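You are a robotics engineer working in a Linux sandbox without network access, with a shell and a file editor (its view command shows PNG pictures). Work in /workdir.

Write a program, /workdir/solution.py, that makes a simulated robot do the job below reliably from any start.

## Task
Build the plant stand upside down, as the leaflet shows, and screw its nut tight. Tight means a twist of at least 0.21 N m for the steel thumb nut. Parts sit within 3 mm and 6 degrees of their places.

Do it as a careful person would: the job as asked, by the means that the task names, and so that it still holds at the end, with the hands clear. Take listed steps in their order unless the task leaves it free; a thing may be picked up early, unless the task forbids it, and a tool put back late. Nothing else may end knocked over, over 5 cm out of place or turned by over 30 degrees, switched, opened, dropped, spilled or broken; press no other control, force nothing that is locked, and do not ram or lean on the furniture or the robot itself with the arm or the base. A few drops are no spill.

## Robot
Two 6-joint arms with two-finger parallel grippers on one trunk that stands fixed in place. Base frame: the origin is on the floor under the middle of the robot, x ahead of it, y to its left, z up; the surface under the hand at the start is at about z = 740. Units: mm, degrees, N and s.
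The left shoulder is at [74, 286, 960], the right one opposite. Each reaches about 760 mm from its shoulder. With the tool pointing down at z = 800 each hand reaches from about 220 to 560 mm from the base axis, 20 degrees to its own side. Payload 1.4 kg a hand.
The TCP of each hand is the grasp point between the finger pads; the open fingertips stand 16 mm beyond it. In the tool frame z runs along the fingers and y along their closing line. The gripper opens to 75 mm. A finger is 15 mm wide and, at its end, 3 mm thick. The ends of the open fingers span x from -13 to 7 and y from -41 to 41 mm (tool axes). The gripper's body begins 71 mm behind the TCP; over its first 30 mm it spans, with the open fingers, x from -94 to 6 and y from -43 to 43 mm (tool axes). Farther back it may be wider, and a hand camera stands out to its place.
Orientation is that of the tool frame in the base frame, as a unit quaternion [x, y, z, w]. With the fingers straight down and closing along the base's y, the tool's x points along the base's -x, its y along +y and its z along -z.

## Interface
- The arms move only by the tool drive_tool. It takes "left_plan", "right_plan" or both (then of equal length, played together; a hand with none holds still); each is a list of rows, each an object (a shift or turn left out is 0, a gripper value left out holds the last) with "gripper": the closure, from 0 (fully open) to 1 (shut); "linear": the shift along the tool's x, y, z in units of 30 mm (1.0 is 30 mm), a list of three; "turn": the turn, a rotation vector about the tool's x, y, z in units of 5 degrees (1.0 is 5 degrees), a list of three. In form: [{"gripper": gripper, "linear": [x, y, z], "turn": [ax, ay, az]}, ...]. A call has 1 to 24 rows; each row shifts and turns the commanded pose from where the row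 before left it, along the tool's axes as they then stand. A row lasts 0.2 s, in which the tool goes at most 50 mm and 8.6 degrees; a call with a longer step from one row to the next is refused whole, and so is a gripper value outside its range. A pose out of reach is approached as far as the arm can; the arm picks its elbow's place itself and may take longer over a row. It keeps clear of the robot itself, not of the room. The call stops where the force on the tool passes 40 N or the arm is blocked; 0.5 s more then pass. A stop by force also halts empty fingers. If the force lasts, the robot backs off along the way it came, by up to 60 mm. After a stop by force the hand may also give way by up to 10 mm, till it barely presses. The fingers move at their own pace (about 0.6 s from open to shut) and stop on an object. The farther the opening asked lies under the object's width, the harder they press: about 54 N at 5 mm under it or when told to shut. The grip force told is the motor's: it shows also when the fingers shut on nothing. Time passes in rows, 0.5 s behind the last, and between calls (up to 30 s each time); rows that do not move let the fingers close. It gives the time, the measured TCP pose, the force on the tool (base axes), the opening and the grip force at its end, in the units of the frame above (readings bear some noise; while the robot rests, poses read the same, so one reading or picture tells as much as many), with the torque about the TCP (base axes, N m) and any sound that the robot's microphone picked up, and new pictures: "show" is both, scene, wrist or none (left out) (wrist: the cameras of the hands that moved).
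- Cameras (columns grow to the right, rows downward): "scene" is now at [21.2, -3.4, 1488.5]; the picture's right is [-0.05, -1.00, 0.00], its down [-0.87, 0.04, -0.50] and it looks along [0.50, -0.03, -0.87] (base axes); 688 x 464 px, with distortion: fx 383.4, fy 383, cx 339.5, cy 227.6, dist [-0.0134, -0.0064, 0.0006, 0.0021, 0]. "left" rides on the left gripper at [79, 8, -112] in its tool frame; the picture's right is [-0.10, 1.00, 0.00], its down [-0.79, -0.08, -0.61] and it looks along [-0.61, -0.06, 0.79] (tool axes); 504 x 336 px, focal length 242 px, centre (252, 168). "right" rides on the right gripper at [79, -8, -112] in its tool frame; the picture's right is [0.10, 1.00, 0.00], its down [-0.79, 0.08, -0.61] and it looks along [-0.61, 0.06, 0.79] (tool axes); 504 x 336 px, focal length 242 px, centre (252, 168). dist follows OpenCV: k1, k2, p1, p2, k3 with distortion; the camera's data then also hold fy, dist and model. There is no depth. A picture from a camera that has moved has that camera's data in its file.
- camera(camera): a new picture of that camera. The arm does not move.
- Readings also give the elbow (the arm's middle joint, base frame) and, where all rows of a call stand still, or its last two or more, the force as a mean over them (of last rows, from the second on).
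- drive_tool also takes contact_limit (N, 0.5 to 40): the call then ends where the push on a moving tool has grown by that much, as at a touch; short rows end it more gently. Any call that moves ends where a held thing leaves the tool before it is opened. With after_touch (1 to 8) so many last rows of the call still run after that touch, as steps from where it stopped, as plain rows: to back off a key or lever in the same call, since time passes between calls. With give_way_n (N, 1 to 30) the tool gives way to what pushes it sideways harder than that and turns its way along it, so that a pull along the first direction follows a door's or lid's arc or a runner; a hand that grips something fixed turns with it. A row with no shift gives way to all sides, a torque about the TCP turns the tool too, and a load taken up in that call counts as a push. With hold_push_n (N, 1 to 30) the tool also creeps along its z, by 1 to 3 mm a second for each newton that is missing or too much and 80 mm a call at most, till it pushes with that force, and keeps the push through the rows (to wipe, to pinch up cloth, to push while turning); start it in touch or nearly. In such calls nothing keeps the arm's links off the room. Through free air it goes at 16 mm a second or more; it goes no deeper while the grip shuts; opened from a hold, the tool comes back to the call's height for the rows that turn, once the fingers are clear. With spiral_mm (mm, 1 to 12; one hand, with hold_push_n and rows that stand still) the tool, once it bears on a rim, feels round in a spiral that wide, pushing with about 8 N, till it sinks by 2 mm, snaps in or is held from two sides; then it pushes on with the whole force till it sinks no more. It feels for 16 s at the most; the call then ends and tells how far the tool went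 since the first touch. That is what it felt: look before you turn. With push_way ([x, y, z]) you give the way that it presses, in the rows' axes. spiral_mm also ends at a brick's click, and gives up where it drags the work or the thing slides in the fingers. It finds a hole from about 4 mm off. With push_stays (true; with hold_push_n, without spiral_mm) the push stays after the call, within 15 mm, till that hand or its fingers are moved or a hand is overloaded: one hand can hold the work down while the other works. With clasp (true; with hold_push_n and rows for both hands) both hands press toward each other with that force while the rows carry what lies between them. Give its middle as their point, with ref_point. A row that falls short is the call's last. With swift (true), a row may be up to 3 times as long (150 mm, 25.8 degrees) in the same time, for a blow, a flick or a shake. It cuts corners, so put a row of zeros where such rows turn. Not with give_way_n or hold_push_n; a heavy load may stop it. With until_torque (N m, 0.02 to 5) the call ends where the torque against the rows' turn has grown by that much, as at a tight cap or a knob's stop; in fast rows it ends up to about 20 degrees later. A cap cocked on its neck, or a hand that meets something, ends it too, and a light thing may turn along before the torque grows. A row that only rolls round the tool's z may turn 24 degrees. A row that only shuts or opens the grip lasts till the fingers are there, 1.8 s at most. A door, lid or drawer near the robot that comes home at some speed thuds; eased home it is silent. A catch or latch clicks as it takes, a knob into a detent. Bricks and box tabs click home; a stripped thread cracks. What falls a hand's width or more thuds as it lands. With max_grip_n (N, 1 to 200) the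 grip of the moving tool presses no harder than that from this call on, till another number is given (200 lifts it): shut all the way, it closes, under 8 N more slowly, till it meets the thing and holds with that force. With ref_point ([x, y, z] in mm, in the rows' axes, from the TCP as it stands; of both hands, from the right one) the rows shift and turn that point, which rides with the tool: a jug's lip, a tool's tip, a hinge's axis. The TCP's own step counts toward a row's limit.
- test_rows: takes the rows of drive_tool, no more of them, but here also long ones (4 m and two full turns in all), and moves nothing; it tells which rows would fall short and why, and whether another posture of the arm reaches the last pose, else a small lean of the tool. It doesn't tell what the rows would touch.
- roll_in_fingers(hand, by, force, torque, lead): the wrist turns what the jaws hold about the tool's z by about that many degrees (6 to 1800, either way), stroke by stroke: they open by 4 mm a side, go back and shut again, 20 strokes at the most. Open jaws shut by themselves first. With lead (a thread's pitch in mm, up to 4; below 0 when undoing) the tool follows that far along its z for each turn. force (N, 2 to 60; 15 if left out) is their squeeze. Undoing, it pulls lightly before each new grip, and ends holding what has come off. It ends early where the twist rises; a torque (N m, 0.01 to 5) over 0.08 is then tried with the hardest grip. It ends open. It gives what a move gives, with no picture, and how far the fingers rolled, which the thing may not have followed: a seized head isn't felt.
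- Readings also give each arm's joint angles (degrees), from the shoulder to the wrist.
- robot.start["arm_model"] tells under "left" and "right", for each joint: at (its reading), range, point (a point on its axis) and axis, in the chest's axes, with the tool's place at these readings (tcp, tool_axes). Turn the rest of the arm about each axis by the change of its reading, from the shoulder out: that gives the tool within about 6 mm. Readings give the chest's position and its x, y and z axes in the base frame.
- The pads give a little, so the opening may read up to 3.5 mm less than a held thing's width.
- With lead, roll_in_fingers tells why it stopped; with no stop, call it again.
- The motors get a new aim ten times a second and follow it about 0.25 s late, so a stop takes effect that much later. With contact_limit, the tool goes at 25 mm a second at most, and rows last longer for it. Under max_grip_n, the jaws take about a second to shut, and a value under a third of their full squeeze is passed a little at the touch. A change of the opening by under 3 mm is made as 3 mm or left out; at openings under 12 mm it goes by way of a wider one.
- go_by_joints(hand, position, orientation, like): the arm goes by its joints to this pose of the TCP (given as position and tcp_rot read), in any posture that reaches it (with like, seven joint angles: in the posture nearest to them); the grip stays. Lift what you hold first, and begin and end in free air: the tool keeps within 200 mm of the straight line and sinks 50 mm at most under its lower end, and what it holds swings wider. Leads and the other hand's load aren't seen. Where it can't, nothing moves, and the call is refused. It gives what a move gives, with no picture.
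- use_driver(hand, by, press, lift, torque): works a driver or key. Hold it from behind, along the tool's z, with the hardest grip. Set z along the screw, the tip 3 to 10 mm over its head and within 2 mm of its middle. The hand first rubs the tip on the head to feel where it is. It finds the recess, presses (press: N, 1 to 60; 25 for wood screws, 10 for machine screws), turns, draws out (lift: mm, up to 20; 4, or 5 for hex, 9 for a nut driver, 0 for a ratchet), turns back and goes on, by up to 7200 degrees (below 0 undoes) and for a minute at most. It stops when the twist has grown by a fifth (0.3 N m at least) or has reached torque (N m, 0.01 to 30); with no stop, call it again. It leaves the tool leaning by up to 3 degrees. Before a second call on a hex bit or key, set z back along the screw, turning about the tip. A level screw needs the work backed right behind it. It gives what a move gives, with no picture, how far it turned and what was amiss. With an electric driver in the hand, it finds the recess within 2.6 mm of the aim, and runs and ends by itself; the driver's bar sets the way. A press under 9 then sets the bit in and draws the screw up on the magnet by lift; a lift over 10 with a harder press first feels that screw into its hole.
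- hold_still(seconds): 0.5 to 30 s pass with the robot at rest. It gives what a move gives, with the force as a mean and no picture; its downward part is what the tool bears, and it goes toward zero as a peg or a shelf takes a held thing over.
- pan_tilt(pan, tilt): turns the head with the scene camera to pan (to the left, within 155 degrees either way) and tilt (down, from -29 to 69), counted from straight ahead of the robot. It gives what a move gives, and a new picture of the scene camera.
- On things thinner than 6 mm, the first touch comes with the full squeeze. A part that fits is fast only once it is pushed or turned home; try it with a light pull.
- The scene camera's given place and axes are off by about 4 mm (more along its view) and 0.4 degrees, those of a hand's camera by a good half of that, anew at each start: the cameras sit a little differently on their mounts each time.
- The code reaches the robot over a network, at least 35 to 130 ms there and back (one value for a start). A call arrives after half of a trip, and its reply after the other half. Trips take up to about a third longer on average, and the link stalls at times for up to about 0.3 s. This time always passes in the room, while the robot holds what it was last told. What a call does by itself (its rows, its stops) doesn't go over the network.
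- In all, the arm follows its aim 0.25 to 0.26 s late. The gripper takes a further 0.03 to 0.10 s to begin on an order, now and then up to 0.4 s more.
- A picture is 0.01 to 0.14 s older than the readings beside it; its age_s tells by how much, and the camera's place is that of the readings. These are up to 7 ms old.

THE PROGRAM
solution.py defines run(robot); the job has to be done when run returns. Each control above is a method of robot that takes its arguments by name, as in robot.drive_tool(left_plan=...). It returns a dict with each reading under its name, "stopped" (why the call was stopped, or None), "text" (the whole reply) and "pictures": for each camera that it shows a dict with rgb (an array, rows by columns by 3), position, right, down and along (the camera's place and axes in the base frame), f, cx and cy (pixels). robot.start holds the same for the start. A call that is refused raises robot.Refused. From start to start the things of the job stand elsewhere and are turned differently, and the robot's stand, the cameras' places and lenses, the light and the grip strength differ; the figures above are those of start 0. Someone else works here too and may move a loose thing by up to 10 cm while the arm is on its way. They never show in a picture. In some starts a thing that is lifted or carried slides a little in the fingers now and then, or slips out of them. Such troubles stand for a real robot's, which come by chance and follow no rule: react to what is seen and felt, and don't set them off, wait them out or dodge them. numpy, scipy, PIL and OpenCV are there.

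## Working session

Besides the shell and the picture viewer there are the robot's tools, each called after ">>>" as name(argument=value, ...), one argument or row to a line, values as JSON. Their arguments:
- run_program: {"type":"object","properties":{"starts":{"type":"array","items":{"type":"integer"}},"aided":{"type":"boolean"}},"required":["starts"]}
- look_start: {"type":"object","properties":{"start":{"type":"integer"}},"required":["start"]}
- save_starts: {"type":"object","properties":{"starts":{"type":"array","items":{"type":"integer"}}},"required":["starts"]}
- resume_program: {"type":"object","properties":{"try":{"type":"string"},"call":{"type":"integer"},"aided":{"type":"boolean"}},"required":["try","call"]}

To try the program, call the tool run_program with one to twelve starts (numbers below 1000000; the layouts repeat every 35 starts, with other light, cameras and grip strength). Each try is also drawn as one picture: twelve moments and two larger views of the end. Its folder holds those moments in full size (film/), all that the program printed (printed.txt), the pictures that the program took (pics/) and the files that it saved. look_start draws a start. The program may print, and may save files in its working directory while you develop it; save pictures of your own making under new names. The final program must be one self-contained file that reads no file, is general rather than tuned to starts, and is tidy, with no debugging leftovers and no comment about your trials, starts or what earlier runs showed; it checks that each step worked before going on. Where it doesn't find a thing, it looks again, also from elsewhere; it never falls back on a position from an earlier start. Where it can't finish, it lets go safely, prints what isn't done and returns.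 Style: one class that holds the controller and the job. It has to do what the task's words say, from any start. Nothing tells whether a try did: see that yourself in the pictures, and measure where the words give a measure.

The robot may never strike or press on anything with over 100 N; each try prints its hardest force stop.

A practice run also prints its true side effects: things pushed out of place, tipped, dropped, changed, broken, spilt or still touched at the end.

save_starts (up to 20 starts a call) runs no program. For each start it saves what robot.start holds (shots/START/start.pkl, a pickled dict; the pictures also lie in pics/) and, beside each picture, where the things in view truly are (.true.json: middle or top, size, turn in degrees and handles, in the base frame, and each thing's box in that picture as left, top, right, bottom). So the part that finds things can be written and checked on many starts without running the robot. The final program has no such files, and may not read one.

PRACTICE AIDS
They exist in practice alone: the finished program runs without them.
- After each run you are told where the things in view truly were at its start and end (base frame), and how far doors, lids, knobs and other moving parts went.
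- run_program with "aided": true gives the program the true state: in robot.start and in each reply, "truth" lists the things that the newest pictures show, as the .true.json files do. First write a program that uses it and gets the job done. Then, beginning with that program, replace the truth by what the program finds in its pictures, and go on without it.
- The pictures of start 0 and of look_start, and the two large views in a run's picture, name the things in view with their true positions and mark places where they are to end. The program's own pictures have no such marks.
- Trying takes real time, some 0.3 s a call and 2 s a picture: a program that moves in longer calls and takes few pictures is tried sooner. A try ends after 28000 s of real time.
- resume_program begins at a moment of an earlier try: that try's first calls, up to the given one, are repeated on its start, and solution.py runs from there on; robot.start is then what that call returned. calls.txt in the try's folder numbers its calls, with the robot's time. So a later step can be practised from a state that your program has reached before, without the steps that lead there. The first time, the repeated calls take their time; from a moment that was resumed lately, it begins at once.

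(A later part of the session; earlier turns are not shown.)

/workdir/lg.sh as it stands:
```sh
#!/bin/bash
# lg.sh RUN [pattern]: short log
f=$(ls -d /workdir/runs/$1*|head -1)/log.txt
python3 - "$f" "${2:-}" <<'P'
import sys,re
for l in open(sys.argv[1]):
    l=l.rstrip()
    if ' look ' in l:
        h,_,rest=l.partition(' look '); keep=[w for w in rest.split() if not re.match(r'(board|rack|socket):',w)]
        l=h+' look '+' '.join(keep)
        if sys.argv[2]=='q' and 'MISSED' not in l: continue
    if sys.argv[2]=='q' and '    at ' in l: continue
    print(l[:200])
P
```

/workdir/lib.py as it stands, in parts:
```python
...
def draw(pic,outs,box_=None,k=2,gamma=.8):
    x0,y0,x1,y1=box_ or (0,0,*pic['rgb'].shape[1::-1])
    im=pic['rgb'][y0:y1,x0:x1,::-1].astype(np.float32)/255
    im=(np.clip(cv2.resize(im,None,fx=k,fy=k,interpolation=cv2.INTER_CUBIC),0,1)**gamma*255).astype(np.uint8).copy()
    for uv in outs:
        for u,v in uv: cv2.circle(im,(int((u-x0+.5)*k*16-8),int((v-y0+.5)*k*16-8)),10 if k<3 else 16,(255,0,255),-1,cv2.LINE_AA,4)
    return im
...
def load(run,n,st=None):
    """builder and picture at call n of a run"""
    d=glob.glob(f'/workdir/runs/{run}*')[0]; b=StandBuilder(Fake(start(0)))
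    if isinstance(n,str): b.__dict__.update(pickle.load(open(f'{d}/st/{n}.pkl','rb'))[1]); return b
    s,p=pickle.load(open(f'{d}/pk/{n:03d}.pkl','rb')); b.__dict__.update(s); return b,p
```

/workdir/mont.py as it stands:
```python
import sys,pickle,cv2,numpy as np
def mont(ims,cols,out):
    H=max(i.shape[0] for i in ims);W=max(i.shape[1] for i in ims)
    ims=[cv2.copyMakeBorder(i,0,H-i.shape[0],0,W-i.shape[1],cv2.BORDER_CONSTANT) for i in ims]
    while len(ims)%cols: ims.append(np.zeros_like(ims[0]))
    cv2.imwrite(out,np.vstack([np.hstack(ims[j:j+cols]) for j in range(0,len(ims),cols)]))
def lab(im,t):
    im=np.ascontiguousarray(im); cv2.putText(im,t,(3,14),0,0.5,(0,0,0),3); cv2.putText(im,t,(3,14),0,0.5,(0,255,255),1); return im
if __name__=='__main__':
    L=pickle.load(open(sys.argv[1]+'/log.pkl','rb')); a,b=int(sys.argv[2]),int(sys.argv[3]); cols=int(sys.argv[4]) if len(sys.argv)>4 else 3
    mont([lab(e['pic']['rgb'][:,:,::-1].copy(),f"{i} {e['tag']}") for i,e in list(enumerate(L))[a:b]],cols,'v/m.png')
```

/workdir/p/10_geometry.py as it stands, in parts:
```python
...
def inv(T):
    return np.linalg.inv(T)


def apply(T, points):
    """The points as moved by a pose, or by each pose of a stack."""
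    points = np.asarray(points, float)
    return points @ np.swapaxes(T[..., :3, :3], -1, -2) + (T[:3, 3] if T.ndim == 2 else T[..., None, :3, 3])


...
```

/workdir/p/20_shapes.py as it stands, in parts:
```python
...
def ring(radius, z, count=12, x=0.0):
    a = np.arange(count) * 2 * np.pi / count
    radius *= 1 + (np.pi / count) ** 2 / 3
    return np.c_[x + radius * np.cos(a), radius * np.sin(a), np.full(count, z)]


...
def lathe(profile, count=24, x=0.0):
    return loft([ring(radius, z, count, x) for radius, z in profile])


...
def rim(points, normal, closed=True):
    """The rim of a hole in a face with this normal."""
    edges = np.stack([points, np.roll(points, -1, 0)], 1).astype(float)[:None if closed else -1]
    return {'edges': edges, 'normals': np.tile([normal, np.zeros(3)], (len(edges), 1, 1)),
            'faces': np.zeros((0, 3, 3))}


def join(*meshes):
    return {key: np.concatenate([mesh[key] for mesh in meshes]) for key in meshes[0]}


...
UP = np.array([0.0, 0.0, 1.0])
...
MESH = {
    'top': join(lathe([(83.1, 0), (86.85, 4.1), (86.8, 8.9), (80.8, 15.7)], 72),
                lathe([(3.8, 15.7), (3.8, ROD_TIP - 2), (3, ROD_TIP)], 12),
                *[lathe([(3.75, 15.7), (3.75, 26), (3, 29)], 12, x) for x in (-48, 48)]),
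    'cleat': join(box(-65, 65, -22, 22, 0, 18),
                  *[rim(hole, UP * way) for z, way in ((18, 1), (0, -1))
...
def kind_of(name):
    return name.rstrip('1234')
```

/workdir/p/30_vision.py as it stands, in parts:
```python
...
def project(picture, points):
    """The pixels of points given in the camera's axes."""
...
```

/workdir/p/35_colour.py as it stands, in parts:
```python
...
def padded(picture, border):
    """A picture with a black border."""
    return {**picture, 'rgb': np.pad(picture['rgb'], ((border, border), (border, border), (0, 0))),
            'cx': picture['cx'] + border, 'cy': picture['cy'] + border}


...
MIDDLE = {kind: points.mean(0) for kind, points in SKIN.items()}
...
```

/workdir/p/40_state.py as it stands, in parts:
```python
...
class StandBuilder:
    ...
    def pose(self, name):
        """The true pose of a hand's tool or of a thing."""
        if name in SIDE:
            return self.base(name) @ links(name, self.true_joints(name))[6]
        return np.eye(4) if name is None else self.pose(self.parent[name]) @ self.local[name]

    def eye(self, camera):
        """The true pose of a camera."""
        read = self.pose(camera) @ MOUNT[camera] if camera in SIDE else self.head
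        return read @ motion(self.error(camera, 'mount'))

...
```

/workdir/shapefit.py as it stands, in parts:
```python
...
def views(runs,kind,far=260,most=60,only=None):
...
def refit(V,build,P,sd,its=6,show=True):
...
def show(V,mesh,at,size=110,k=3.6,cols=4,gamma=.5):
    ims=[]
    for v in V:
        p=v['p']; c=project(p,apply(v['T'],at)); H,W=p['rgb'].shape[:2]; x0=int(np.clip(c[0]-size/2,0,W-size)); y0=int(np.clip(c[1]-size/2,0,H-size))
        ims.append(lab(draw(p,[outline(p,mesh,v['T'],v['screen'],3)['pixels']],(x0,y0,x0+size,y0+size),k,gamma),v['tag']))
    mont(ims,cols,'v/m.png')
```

```bash
cd /workdir; export OMP_NUM_THREADS=1; ./lg.sh 025 | cut -c1-170 | tail -42 | grep -v "File\|Trace"; ls runs/025*/ov
```

```text
[305 506s] look right doubt 0.4 nut:0.70/79/2
[307 507s] look right doubt 0.4 nut:0.73/90/0
[313 513s]  took True gap 28.6 [ 0.2  0.   0.3 -0.1 -0.1 -0. ]
[315 515s] look right doubt 0.4 nut:0.67/70/1
[315 515s] MARK nut_held
[317 520s] look right doubt 0.5 top:0.86/19/0 pillar:0.83/32/1 leg1:0.67/142/10 leg2:0.64/113/8 plate:0.80/169/10 nut:0.59/71/1
[319 526s] SLID nut left [-2.9 -0.  -0.9  0.1 -4.7  0. ]
[319 526s] look left doubt 0.4 top:0.58/159/5 cleat:0.89/75/8 pillar:0.67/165/4 leg1:0.45/75/7 WIDE-leg1:0.52/74/4 leg2:0.85/92/12 plate:0.74/155/2 nut:0.29/23/1 nut:0.62
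[320 528s]    at [ 3.   0.6  7.1  0.1 -0.2  0.1] want [0.1 0.1 6. ] push 0.0
[321 528s] SLID nut right [ 4.5 -0.1 -1.8  0.1  2.3  0.1]
[321 528s] look right doubt 0.4 top:0.80/32/4 pillar:0.84/82/2 leg1:0.72/141/0 leg2:0.56/183/6 plate:0.82/175/3 nut:0.45/65/4 nut:0.72/73/0
[322 528s] SLID nut left [-3.9 -0.  -1.   0.2  3.8 -0.6]
[322 528s] look left doubt 0.4 top:0.57/145/1 cleat:0.89/75/4 pillar:0.68/164/1 leg1:0.37/53/2 WIDE-leg1:0.41/58/1 leg2:0.83/91/2 plate:0.73/150/2 nut:0.35/24/3 nut:0.73/
[323 531s]    at [ 0.7 -0.9 -4.1  0.1 -0.1 -0.1] want [-0.   0.1 -5. ] push 1.5
[323 531s] enter nut True
[324 531s] look left doubt 0.4 top:0.56/140/0 cleat:0.91/76/2 pillar:0.67/164/4 leg1:0.36/48/4 leg2:0.78/82/3 plate:0.75/134/2 MISSED leg1
[325 533s]    at [ 1.1  0.5 -4.6  0.3 -0.5  0.3] want [  0.    0.  -12.1] push 0.5
[326 534s]    at [ 0.5 -0.  -5.   0.4 -0.6  0.4] want [  0.    0.  -11.6] push 3.8
[327 536s]    at [ 1.  -0.1 -5.3  0.3 -0.7  0.2] want [  0.   0. -12.] push 6.0
[328 537s]    at [ 1.1  0.  -5.4  0.3 -0.8  0.3] want [  0.    0.  -12.3] push 6.0
[329 538s]    at [ 1.1  0.1 -5.5  0.4 -0.7  0.3] want [  0.    0.  -12.4] push 6.0
[330 538s] look left doubt 0.4 top:0.59/138/1 cleat:0.88/76/3 pillar:0.67/165/4 leg1:0.27/39/1 leg2:0.83/75/1 plate:0.68/132/8 MISSED leg1
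[334 542s] look left doubt 0.4 top:0.55/138/0 cleat:0.90/76/1 pillar:0.65/165/2 leg1:0.45/95/16 WIDE-leg1:0.53/96/4 leg2:0.87/91/1 plate:0.68/134/5 nut:0.66/77/4
[335 542s] look right doubt 0.4 pillar:0.88/46/5 leg1:0.66/130/16 leg2:0.66/164/6 plate:0.83/132/4 nut:0.71/78/6
[335 542s] released at [1.  0.  6.9]
[335 542s] MARK nut_on
[335 542s] room 7.044011957127424
[335 542s] take nut right lean 0 [-0. -0. 19.]
   [338] drive_tool: right hand out of reach, approached as far as the arm can: row 9 (row 9: joint 4 at its end (1 is at the shoulder); short by 8.0 mm and 7.0 degrees)
[338 550s] TRAVEL FAILED right [ 400.9 -123.3  980.1]
   [339] drive_tool: right hand out of reach, approached as far as the arm can: row 2 (row 2: joint 4 at its end (1 is at the shoulder); short by 4.0 mm and 3.0 degrees)
[339 552s] TRAVEL FAILED right [ 400.9 -123.3  980.1]
[339 552s]  took False gap 55.6
    try: MAIN(b)
         ~~~~^^^
    b.say('room',best[0]); assert b.take(name,h,best[1],29.7); b.attach(name,'top')
                                  ~~~~~~^^^^^^^^^^^^^^^^^^^^^
AssertionError
[339 552s] END ['cleat', 'pillar', 'leg1', 'leg2', 'plate']
300.jpg
305.jpg
307.jpg
315.jpg
317.jpg
319.jpg
321.jpg
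322.jpg
324.jpg
330.jpg
334.jpg
335.jpg
```

```bash
cd /workdir; export OMP_NUM_THREADS=1; cat > n1.py <<'E'
from lib import *
ims=[]
for a in sys.argv[2:]:
    run,n=a.split(':'); b,p=load(run,int(n)); name=sys.argv[1]; c=project(p,apply(inv(b.eye(p['camera']))@b.pose(name),MIDDLE[kind_of(name)])).astype(int)
    r=32; q=padded(p,60); ims.append(lab(draw(q,[],(c[0]+60-r,c[1]+60-r,c[0]+60+r,c[1]+60+r),5,.7),a))
mont(ims,4,'v/m.png')
E
python n1.py nut 025:300 025:305 025:307 025:317 025:319 025:321 025:322 025:330 025:334 025:335 024:320 022:189; cat shapefit.py s2.py
```

```text
"""Refit shape parameters to the pictures of runs. views(runs,kind) then refit(views,build,params,sd)."""
from lib import *
src=open('p/30_vision.py').read(); src=src[src.index('def outline('):src.index('def edges_near')]
exec(src.replace('def outline(','def outline2(').replace("edge, points = edge[keep], points[keep]","edge, points, share = edge[keep], points[keep], share[keep]").replace("return {'pixels'","return {'edge':edge,'share':share,'pixels'"))
def views(runs,kind,far=260,most=60,only=None):
    out=[]
    for run in runs:
        for f in sorted(glob.glob(f'runs/{run}*/pk/*.pkl')):
            b,p=load(run,int(f[-7:-4]))
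            if p['camera']=='scene' or not hasattr(b,'local'): continue
            names=[n for n in b.local if kind_of(n)==kind and np.linalg.norm((b.eye(p['camera'])-b.pose(n))[:3,3])<far and (only is None or only(b,n))]
            if not names: continue
            b.take_in(p)
            for n in names:
                sl=b.relative_slopes(n,b.eye_slopes(p['camera'])); C=sl@b.covariance@sl.T*2+spread(.5,.4); T=inv(b.eye(p['camera']))@b.pose(n); sc=b.screen(p,[n])
                ft=fit_outline(p,MESH[kind],T,C,sc,b.rng)
                if ft and ft['length']>35 and ft['support']>.55: out.append(dict(p=p,T0=T,T=ft['pose'],C=C,screen=sc,tag=f'{run}:{f[-7:-4]}:{n}',d=np.linalg.norm(T[:3,3])))
    # thin out similar views
    keep=[]
    for v in sorted(out,key=lambda v:v['d']):
        e=inv(v['T'])[:3,3]
        if sum(np.linalg.norm(e-inv(w['T'])[:3,3])<20 for w in keep)<2: keep.append(v)
    return keep[:most]
def refit(V,build,P,sd,its=6,show=True):
    keys=list(P); x0=np.array([P[k] for k in keys],float); x=x0.copy(); sd=np.array([sd.get(k,sd['*']) for k in keys]); n=len(x)
    for it in range(its):
        mesh=build(dict(zip(keys,x))); dE=np.array([(build(dict(zip(keys,x+1e-3*e)))['edges']-mesh['edges'])/1e-3 for e in np.eye(n)])
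        A=np.diag(1/sd**2); g=(x0-x)/sd**2; back=[]; sup=[]
        for v in V:
            p,T=v['p'],v['T']; L=outline2(p,mesh,T,v['screen'],1.5)
            if len(L['edge'])<10: back.append(None); continue
            sh=L['share'][:,None]; E=mesh['edges'][L['edge']]; X=E[:,0]*(1-sh)+E[:,1]*sh; D=dE[:,L['edge'],0]*(1-sh)+dE[:,L['edge'],1]*sh
            S=((project(p,apply(T,X+1e-3*D))-L['pixels'])*L['across']).sum(2).T/1e-3
            o,st,sg=edges_near(p,L,3,3); tol=max(1.1*.8**it,.55); lk=np.minimum(st,40)*(st>4)*np.exp(-o**2/2/tol**2); k=lk.argmax(1); r=np.arange(len(k))
            w=L['weight']*lk[r,k]/(lk.sum(1)+6)*2; B=np.c_[L['slopes'],L['border'],sg[r,k]]; y=o[r,k]
            Pi=np.zeros((8,8)); Pi[:6,:6]=inv(v['C']); Pi[6,6]=300; Pi[7,7]=100
            H=B.T*w@B+Pi; h=B.T*w@y+Pi@np.r_[twist(inv(T)@v['T0']),0,0]; Cx=S.T*w@B
            A+=S.T*w@S-Cx@inv(H)@Cx.T; g+=S.T*w@y-Cx@inv(H)@h; back.append((H,h,Cx)); sup.append((L['weight']@(sharpness(st)*np.exp(-o**2/1.3)).max(1)/L['weight'].sum(),np.sqrt(w@y**2/w.sum())))
        dx=np.linalg.solve(A,g); x+=dx
        for v,bk in zip(V,back):
            if bk: v['T']=v['T']@motion(np.linalg.solve(bk[0],bk[1]-bk[2].T@dx)[:6])
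        if show: print(it,np.mean(sup,0).round(3))
    e=np.sqrt(np.diag(inv(A))); print(' '.join(f'{k}={a:.2f}({c:.2f})' for k,a,c in zip(keys,x,e)))
    return dict(zip(keys,x))
def show(V,mesh,at,size=110,k=3.6,cols=4,gamma=.5):
    ims=[]
    for v in V:
        p=v['p']; c=project(p,apply(v['T'],at)); H,W=p['rgb'].shape[:2]; x0=int(np.clip(c[0]-size/2,0,W-size)); y0=int(np.clip(c[1]-size/2,0,H-size))
        ims.append(lab(draw(p,[outline(p,mesh,v['T'],v['screen'],3)['pixels']],(x0,y0,x0+size,y0+size),k,gamma),v['tag']))
    mont(ims,cols,'v/m.png')
from shapefit import *
V=views(['012','014','015','016'],'pillar',300,50); print(len(V),[round(v['d']) for v in V])
def build(P):
    def around(points, z): return np.concatenate([apply(rz(90 * k), [(x, y, z) for x, y in points]) for k in range(4)])
    R,c,m,w,ri,H=P['R'],P['c'],P['m'],P['w'],P['ri'],127
    side = [(R, -c), (R, -m), (ri, -w), (ri, w), (R, m), (R, c)]
    head = loft([around([side[0], side[-1]], z) for z in (P['h0'], H)])
    below = head['edges'][:, :, 2].min(1) < 126
    head['edges'], head['normals'] = head['edges'][below], head['normals'][below]
    slot = rim([(R, -m, H), (R, -m, P['fl']), (R, m, P['fl']), (R, m, H)], (1, 0, 0), closed=False)
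    return join(head, rim(around(side, H), UP), *[placed(rz(90 * k), slot) for k in range(4)],
                rim(ring(P['b1'], H), UP), rim(ring(P['b0'], P['z0']), -UP), loft([square(P['t0'],P['z0']),square(P['t'],P['tz']),square(P['t'],P['z1'])]),
                lathe([(P['r1'],P['z1']),(P['r2'],P['z2']),(P['r3'],P['z3']),(P['r8'],33),(P['r4'],40),(P['r5'],52),(P['r6'],64),(P['r9'],73),(P['r7'],P['h0'])]))
P=dict(R=24,c=12.1,m=3.6,w=6.8,ri=14,h0=81,fl=87,b1=4.3,b0=4.3,z0=0,t0=10.7,t=11.2,tz=3,z1=16,r1=19.9,r2=19.9,z2=21.8,r3=13.6,z3=26.6,r8=13.5,r4=14,r5=17.5,r6=19,r9=16.5,r7=13.6)
P=refit(V,build,P,{'*':1},7)
show([v for v in V if int(v['tag'][4:7])<92][:8]+V[:4],build(P),[0,0,15],90,4.4,gamma=.8)
V=views(['012','014','015','016'],'cleat',300,50); print(len(V))
def build(P): return join(box(-P['a'],P['a'],-P['b'],P['b'],0,P['h']),*[rim(hole, UP * way) for z, way in ((P['h'], 1), (0, -1)) for hole in (square(P['s'], z), ring(P['r'], z, x=P['x']), ring(P['r'], z, x=-P['x']))])
refit(V,build,dict(a=65,b=22,h=18,s=12.15,r=4.15,x=48),{'*':1},4,False)
V=views(['012','014','015','016'],'top',300,50); print(len(V))
def build(P): return join(lathe([(P['r0'], 0), (P['r1'], P['z1']), (P['r2'], P['z2']), (P['r3'], P['z3'])], 72), lathe([(P['r'], P['z3']), (P['r'], P['zc']),(P['rt'],P['zt'])], 12),*[lathe([(P['p'], P['z3']), (P['p'], P['pz']), (P['pt'], P['pzt'])], 12, x) for x in (-48, 48)])
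refit(V,build,dict(r0=83.2,r1=86.7,z1=3.9,r2=86.7,z2=8.8,r3=80.5,z3=15.8,r=3.8,zc=171,rt=2.8,zt=173,p=3.75,pz=26,pt=2.9,pzt=29),{'*':1},6,False)
```

View /workdir/v/m.png

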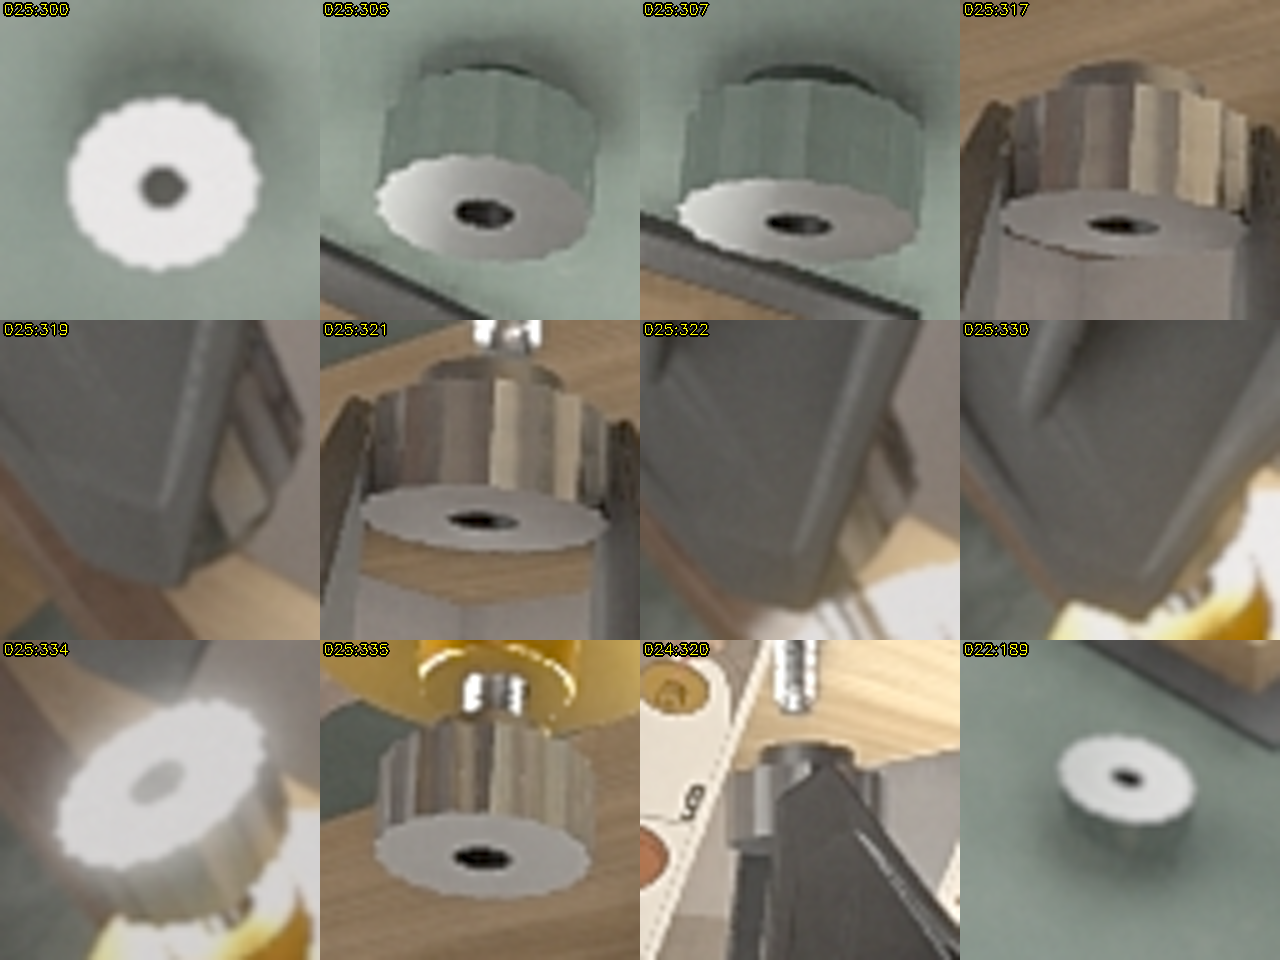

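```bash
cd /workdir; export OMP_NUM_THREADS=1 OPENBLAS_NUM_THREADS=1; cat > s3.py <<'E'
from shapefit import *
def build(P): return join(lathe([(P['c'],0),(P['c'],P['z'])]),lathe([(P['r'],P['z']),(P['r'],P['h'])],32),rim(ring(P['b'],P['h']),UP),rim(ring(4.2,0),-UP))
P=dict(c=9,z=3.5,r=14.7,h=17,b=3.8); MESH['nut']=build(P)
V=views(['024','025','022','021'],'nut',330,40); print(len(V),[round(v['d']) for v in V])
P=refit(V,build,P,{'*':1},6)
show(V[:12],build(P),[0,0,9],64,5,gamma=.8)
def build(P): return join(lathe([(P['r'],0),(P['r'],P['z'])],40),lathe([(P['c'],P['z']),(P['c'],P['h'])]),rim(ring(P['b'],P['h']),UP),rim(ring(4.2,0),-UP))
V=views(['023','024','025'],'plate',300,40); print(len(V)); refit(V,build,dict(r=30,z=2.9,c=10.45,h=12,b=4),{'*':1},5,False)
E
python s3.py
```

```text
12 [149, 150, 150, 150, 180, 183, 184, 187, 217, 217, 314, 316]
0 [0.69 0.56]
1 [0.7  0.49]
2 [0.7  0.44]
3 [0.7  0.38]
4 [0.7  0.37]
5 [0.7  0.37]
c=9.11(0.27) z=4.06(0.16) r=14.80(0.04) h=17.11(0.15) b=3.70(0.07)
15
r=29.94(0.04) z=2.84(0.04) c=10.34(0.03) h=12.05(0.05) b=4.14(0.08)
```

View /workdir/v/m.png

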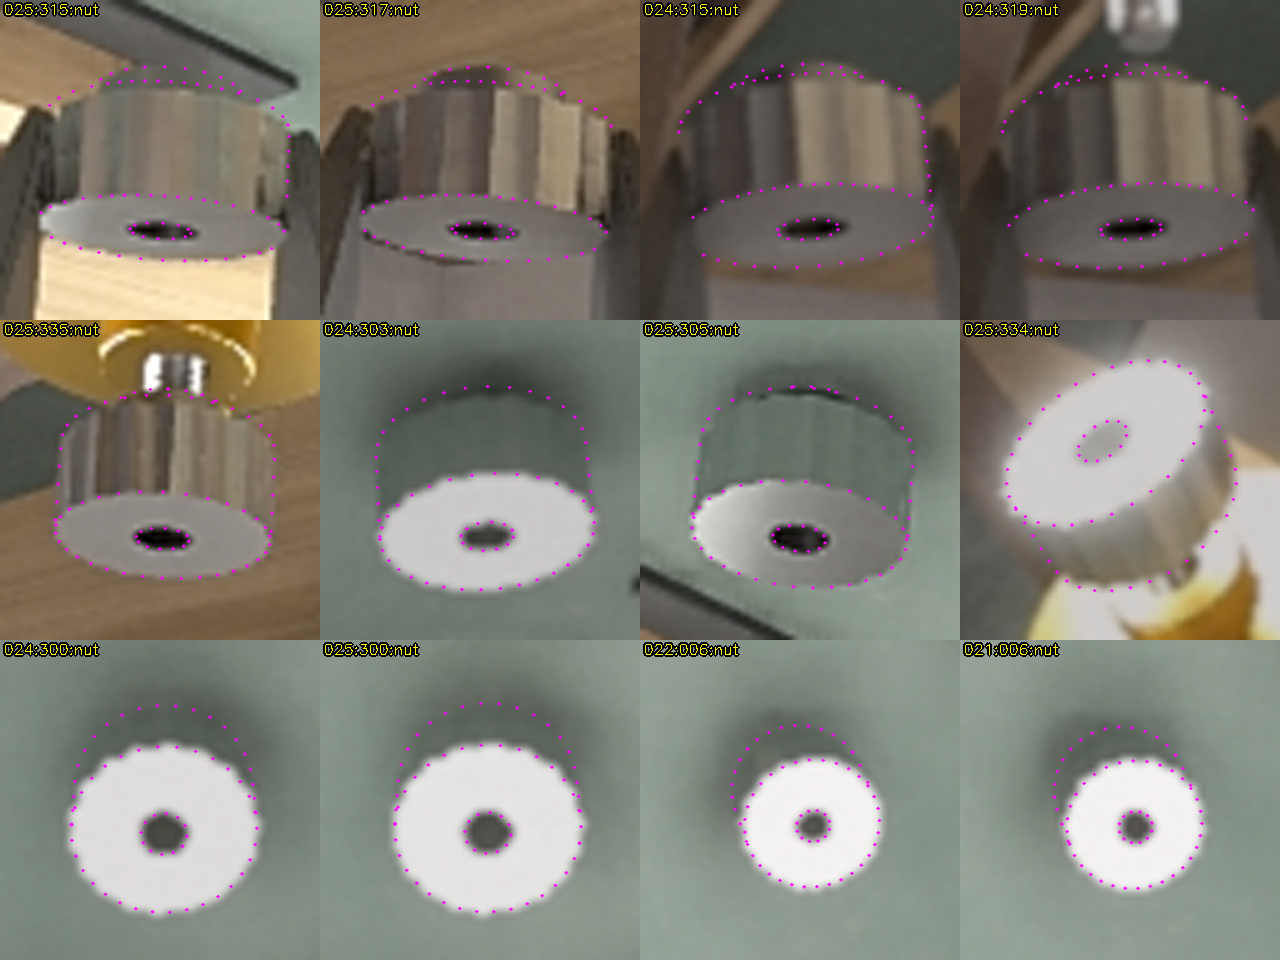

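```bash
cd /workdir; wc -l p/*.py; cat mk.sh; cat dev.py
```

```text
  206 p/10_geometry.py
  202 p/20_shapes.py
   66 p/25_hand.py
  160 p/30_vision.py
  121 p/35_colour.py
   70 p/37_grasps.py
  170 p/40_state.py
  250 p/50_seeing.py
  226 p/60_moving.py
  138 p/70_planning.py
  323 p/80_job.py
    3 p/90_run.py
 1935 total
#!/bin/bash
# mk.sh [resume.pkl|-] [stop tag|-] [extra file]: development build of solution.py
cd /workdir; r=${1:--}; t=${2:--}
(cat p/[1-8]*.py; echo; [ $r = - ] && echo "RESUME=None" || echo "RESUME='/workdir/$r'"; echo "STOP='$t'"; cat dev.py $3) > solution.py
python -m pyflakes solution.py 2>/dev/null; python -c "import ast;ast.parse(open('solution.py').read())"
[ $r = - ] || python -c "import pickle;print('call',pickle.load(open('$r','rb'))[0])"

# ======== development wrapper
import os, pickle, time, traceback, sys
sys.path.insert(0,'/workdir')
np.set_printoptions(precision=1,suppress=True,linewidth=200)
LOG=open('log.txt','w',buffering=1)
class Counted:
    def __init__(s,robot): s.r=robot; s.start=robot.start; s.n=0; s.Refused=robot.Refused; s.clock=0
    def __getattr__(s,k):
        def f(**a):
            s.n+=1; r=getattr(s.r,k)(**a); s.clock=r.get('clock',s.clock)
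            t=[l for l in r.get('text','').split('\n') if l and not any(l.startswith(p) for p in('clock','left_','right_','chest','head','right joints','left joints'))]
            if k!='camera' and t: LOG.write(f'   [{s.n}] {k}: {" | ".join(t)[:330]}\n')
            return r
        return f
def tw(T): return twist(T)*[1,1,1,57.3,57.3,57.3]
class Dev(StandBuilder):
    def say(s,*a): LOG.write(f'[{s.robot.n} {s.robot.clock:.0f}s] '+' '.join(str(x) for x in a)+'\n')
    def dump(s): return {k:v for k,v in s.__dict__.items() if k not in('robot','reply')}|{'reply':{k:v for k,v in s.reply.items() if k!='pictures'}}
    def mark(s,tag):
        os.makedirs('st',exist_ok=True); pickle.dump((s.robot.n,s.dump()),open(f'st/{tag}.pkl','wb')); s.say('MARK',tag)
        if tag==STOP: raise KeyboardInterrupt
    def note(s,camera,picture):
        p=super().note(camera,picture); os.makedirs('pk',exist_ok=True)
        pickle.dump((s.dump(),p),open(f'pk/{s.robot.n:03d}.pkl','wb')); return p
    def fit(s,picture,name,*a):
        f=super().fit(picture,name,*a)
        if f and f['length']>=12: picture.setdefault('notes',[]).append(f"{'WIDE-' if a else ''}{name}:{f['support']:.2f}/{f['length']:.0f}/{f['surprise']:.0f}")
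        return f
    def slid(s,p,name,e):
        notes=list(p.get('notes',[])); before=s.local[name]; r=super().slid(p,name,e); p['notes']=notes
        if r: s.say('SLID',name,p['camera'],tw(shift(z=-8)@s.local[name]@inv(before)@shift(z=8)))
        return r
    def shot(s,p,suffix=''):
        v=inv(s.eye(p['camera'])); im=cv2.resize((255*(p['rgb'][:,:,::-1]/255.)**.8).astype(np.uint8),None,fx=2,fy=2,interpolation=cv2.INTER_CUBIC)
        for n in s.local:
            for u,w in outline(p,MESH[kind_of(n)],v@s.pose(n),s.screen(p,[n]),4)['pixels']: cv2.circle(im,(int((u+.5)*32-8),int((w+.5)*32-8)),12,(0,0,255) if n in s.missed else (255,0,255),-1,cv2.LINE_AA,4)
        os.makedirs('ov',exist_ok=True); cv2.imwrite(f'ov/{s.robot.n:03d}.jpg',im,[1,88])
    def take_in(s,p,leave_out=()):
        super().take_in(p,leave_out); s.shot(p); h=p['camera']
        s.say('look',h,f'doubt {s.doubt(h):.1f}' if h in SIDE else '',' '.join(p.pop('notes',[])),'MISSED '+','.join(s.missed) if s.missed else ''); return p
    def find(s,p,name):
        ok=super().find(p,name); s.shot(p)
        s.say('find',name,ok,*((s.pose(name)[:3,3],f'yaw {heading(s.pose(name)):.0f} tilt {tilt(s.pose(name)):.0f}') if ok else ()),' '.join(p.pop('notes',[]))); return ok
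    def travel(s,h,T):
        ok=super().travel(h,T)
        if not ok: s.say('TRAVEL FAILED',h,T[:3,3])
        return ok
    def take(s,name,h,G,w):
        s.say('take',name,h,f'lean {180-tilt(G):.0f}',G[:3,3]); ok=super().take(name,h,G,w); s.say(' took',ok,f'gap {s.opening(h)}',tw(inv(G)@inv(s.local[name])) if ok else ''); return ok
    def move_stand(s,T):
        s.say('move stand',s.pose('top')[:3,3],f"{heading(s.pose('top')):.0f} ->",T[:3,3],f'{heading(T):.0f}'); super().move_stand(T); s.say(' stand at',s.pose('top')[:3,3],f"{heading(s.pose('top')):.0f}")
    def enter(s,name,seat,gate,*a):
        s.trace=(name,seat,gate); ok=super().enter(name,seat,gate,*a); s.say('enter',name,ok); return ok
    def drive(s,h,path,free=True,push=0.,**k):
        s.info=dict(free=free,push=np.ravel(push)[-1],load=s.load(h),trim=s.trim[h].copy()); return super().drive(h,path,free,push,**k)
    def let_go(s,*a): s.trace=None; return super().let_go(*a)
    def send(s,h,rows,travel,**k):
        push=round(float(getattr(s,'info',{}).get('push',0)),1); aim=s.aim[h]; ok=super().send(h,rows,travel,**k); r=s.reply
        with open('sends.pkl','ab') as f: pickle.dump(dict(n=s.robot.n,hand=h,aim=aim,ok=ok,k=k,q=s.joints[h],want=s.wanted[h],way=s.way[h],F=r[h+'_ft_force'],M=r[h+'_ft_torque'],held=s.held(h),clock=r['clock'],gap=s.opening(h),info=s.__dict__.pop('info',None)),f)
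        if getattr(s,'trace',None) and s.parent[s.trace[0]]==h:
            name,seat,gate=s.trace; at=inv(s.pose(SEATS[kind_of(name)][0])@seat@shift(z=gate))
            s.say('   at',tw(at@s.pose(name)),'want',tw(at@s.goal(h)@s.local[name])[:3],'push',push)
        return ok
def run(robot):
    if RESUME:
        b=Dev(Counted(type('R',(),{'start':pickle.load(open('/workdir/shots/0/start.pkl','rb')),'Refused':0})()))
        n,d=pickle.load(open(RESUME,'rb')); b.__dict__.update(d); b.robot=Counted(robot); b.robot.n=n; b.trace=None
    else: b=Dev(Counted(robot))
    t=time.time()
    try: MAIN(b)
    except KeyboardInterrupt: pass
    except Exception: LOG.write(traceback.format_exc()); print(traceback.format_exc()[-500:])
    b.say('END',b.fitted); print('fitted',b.fitted,f'real {time.time()-t:.0f}s cpu {time.process_time():.0f}s')
def MAIN(b): b.build()
```

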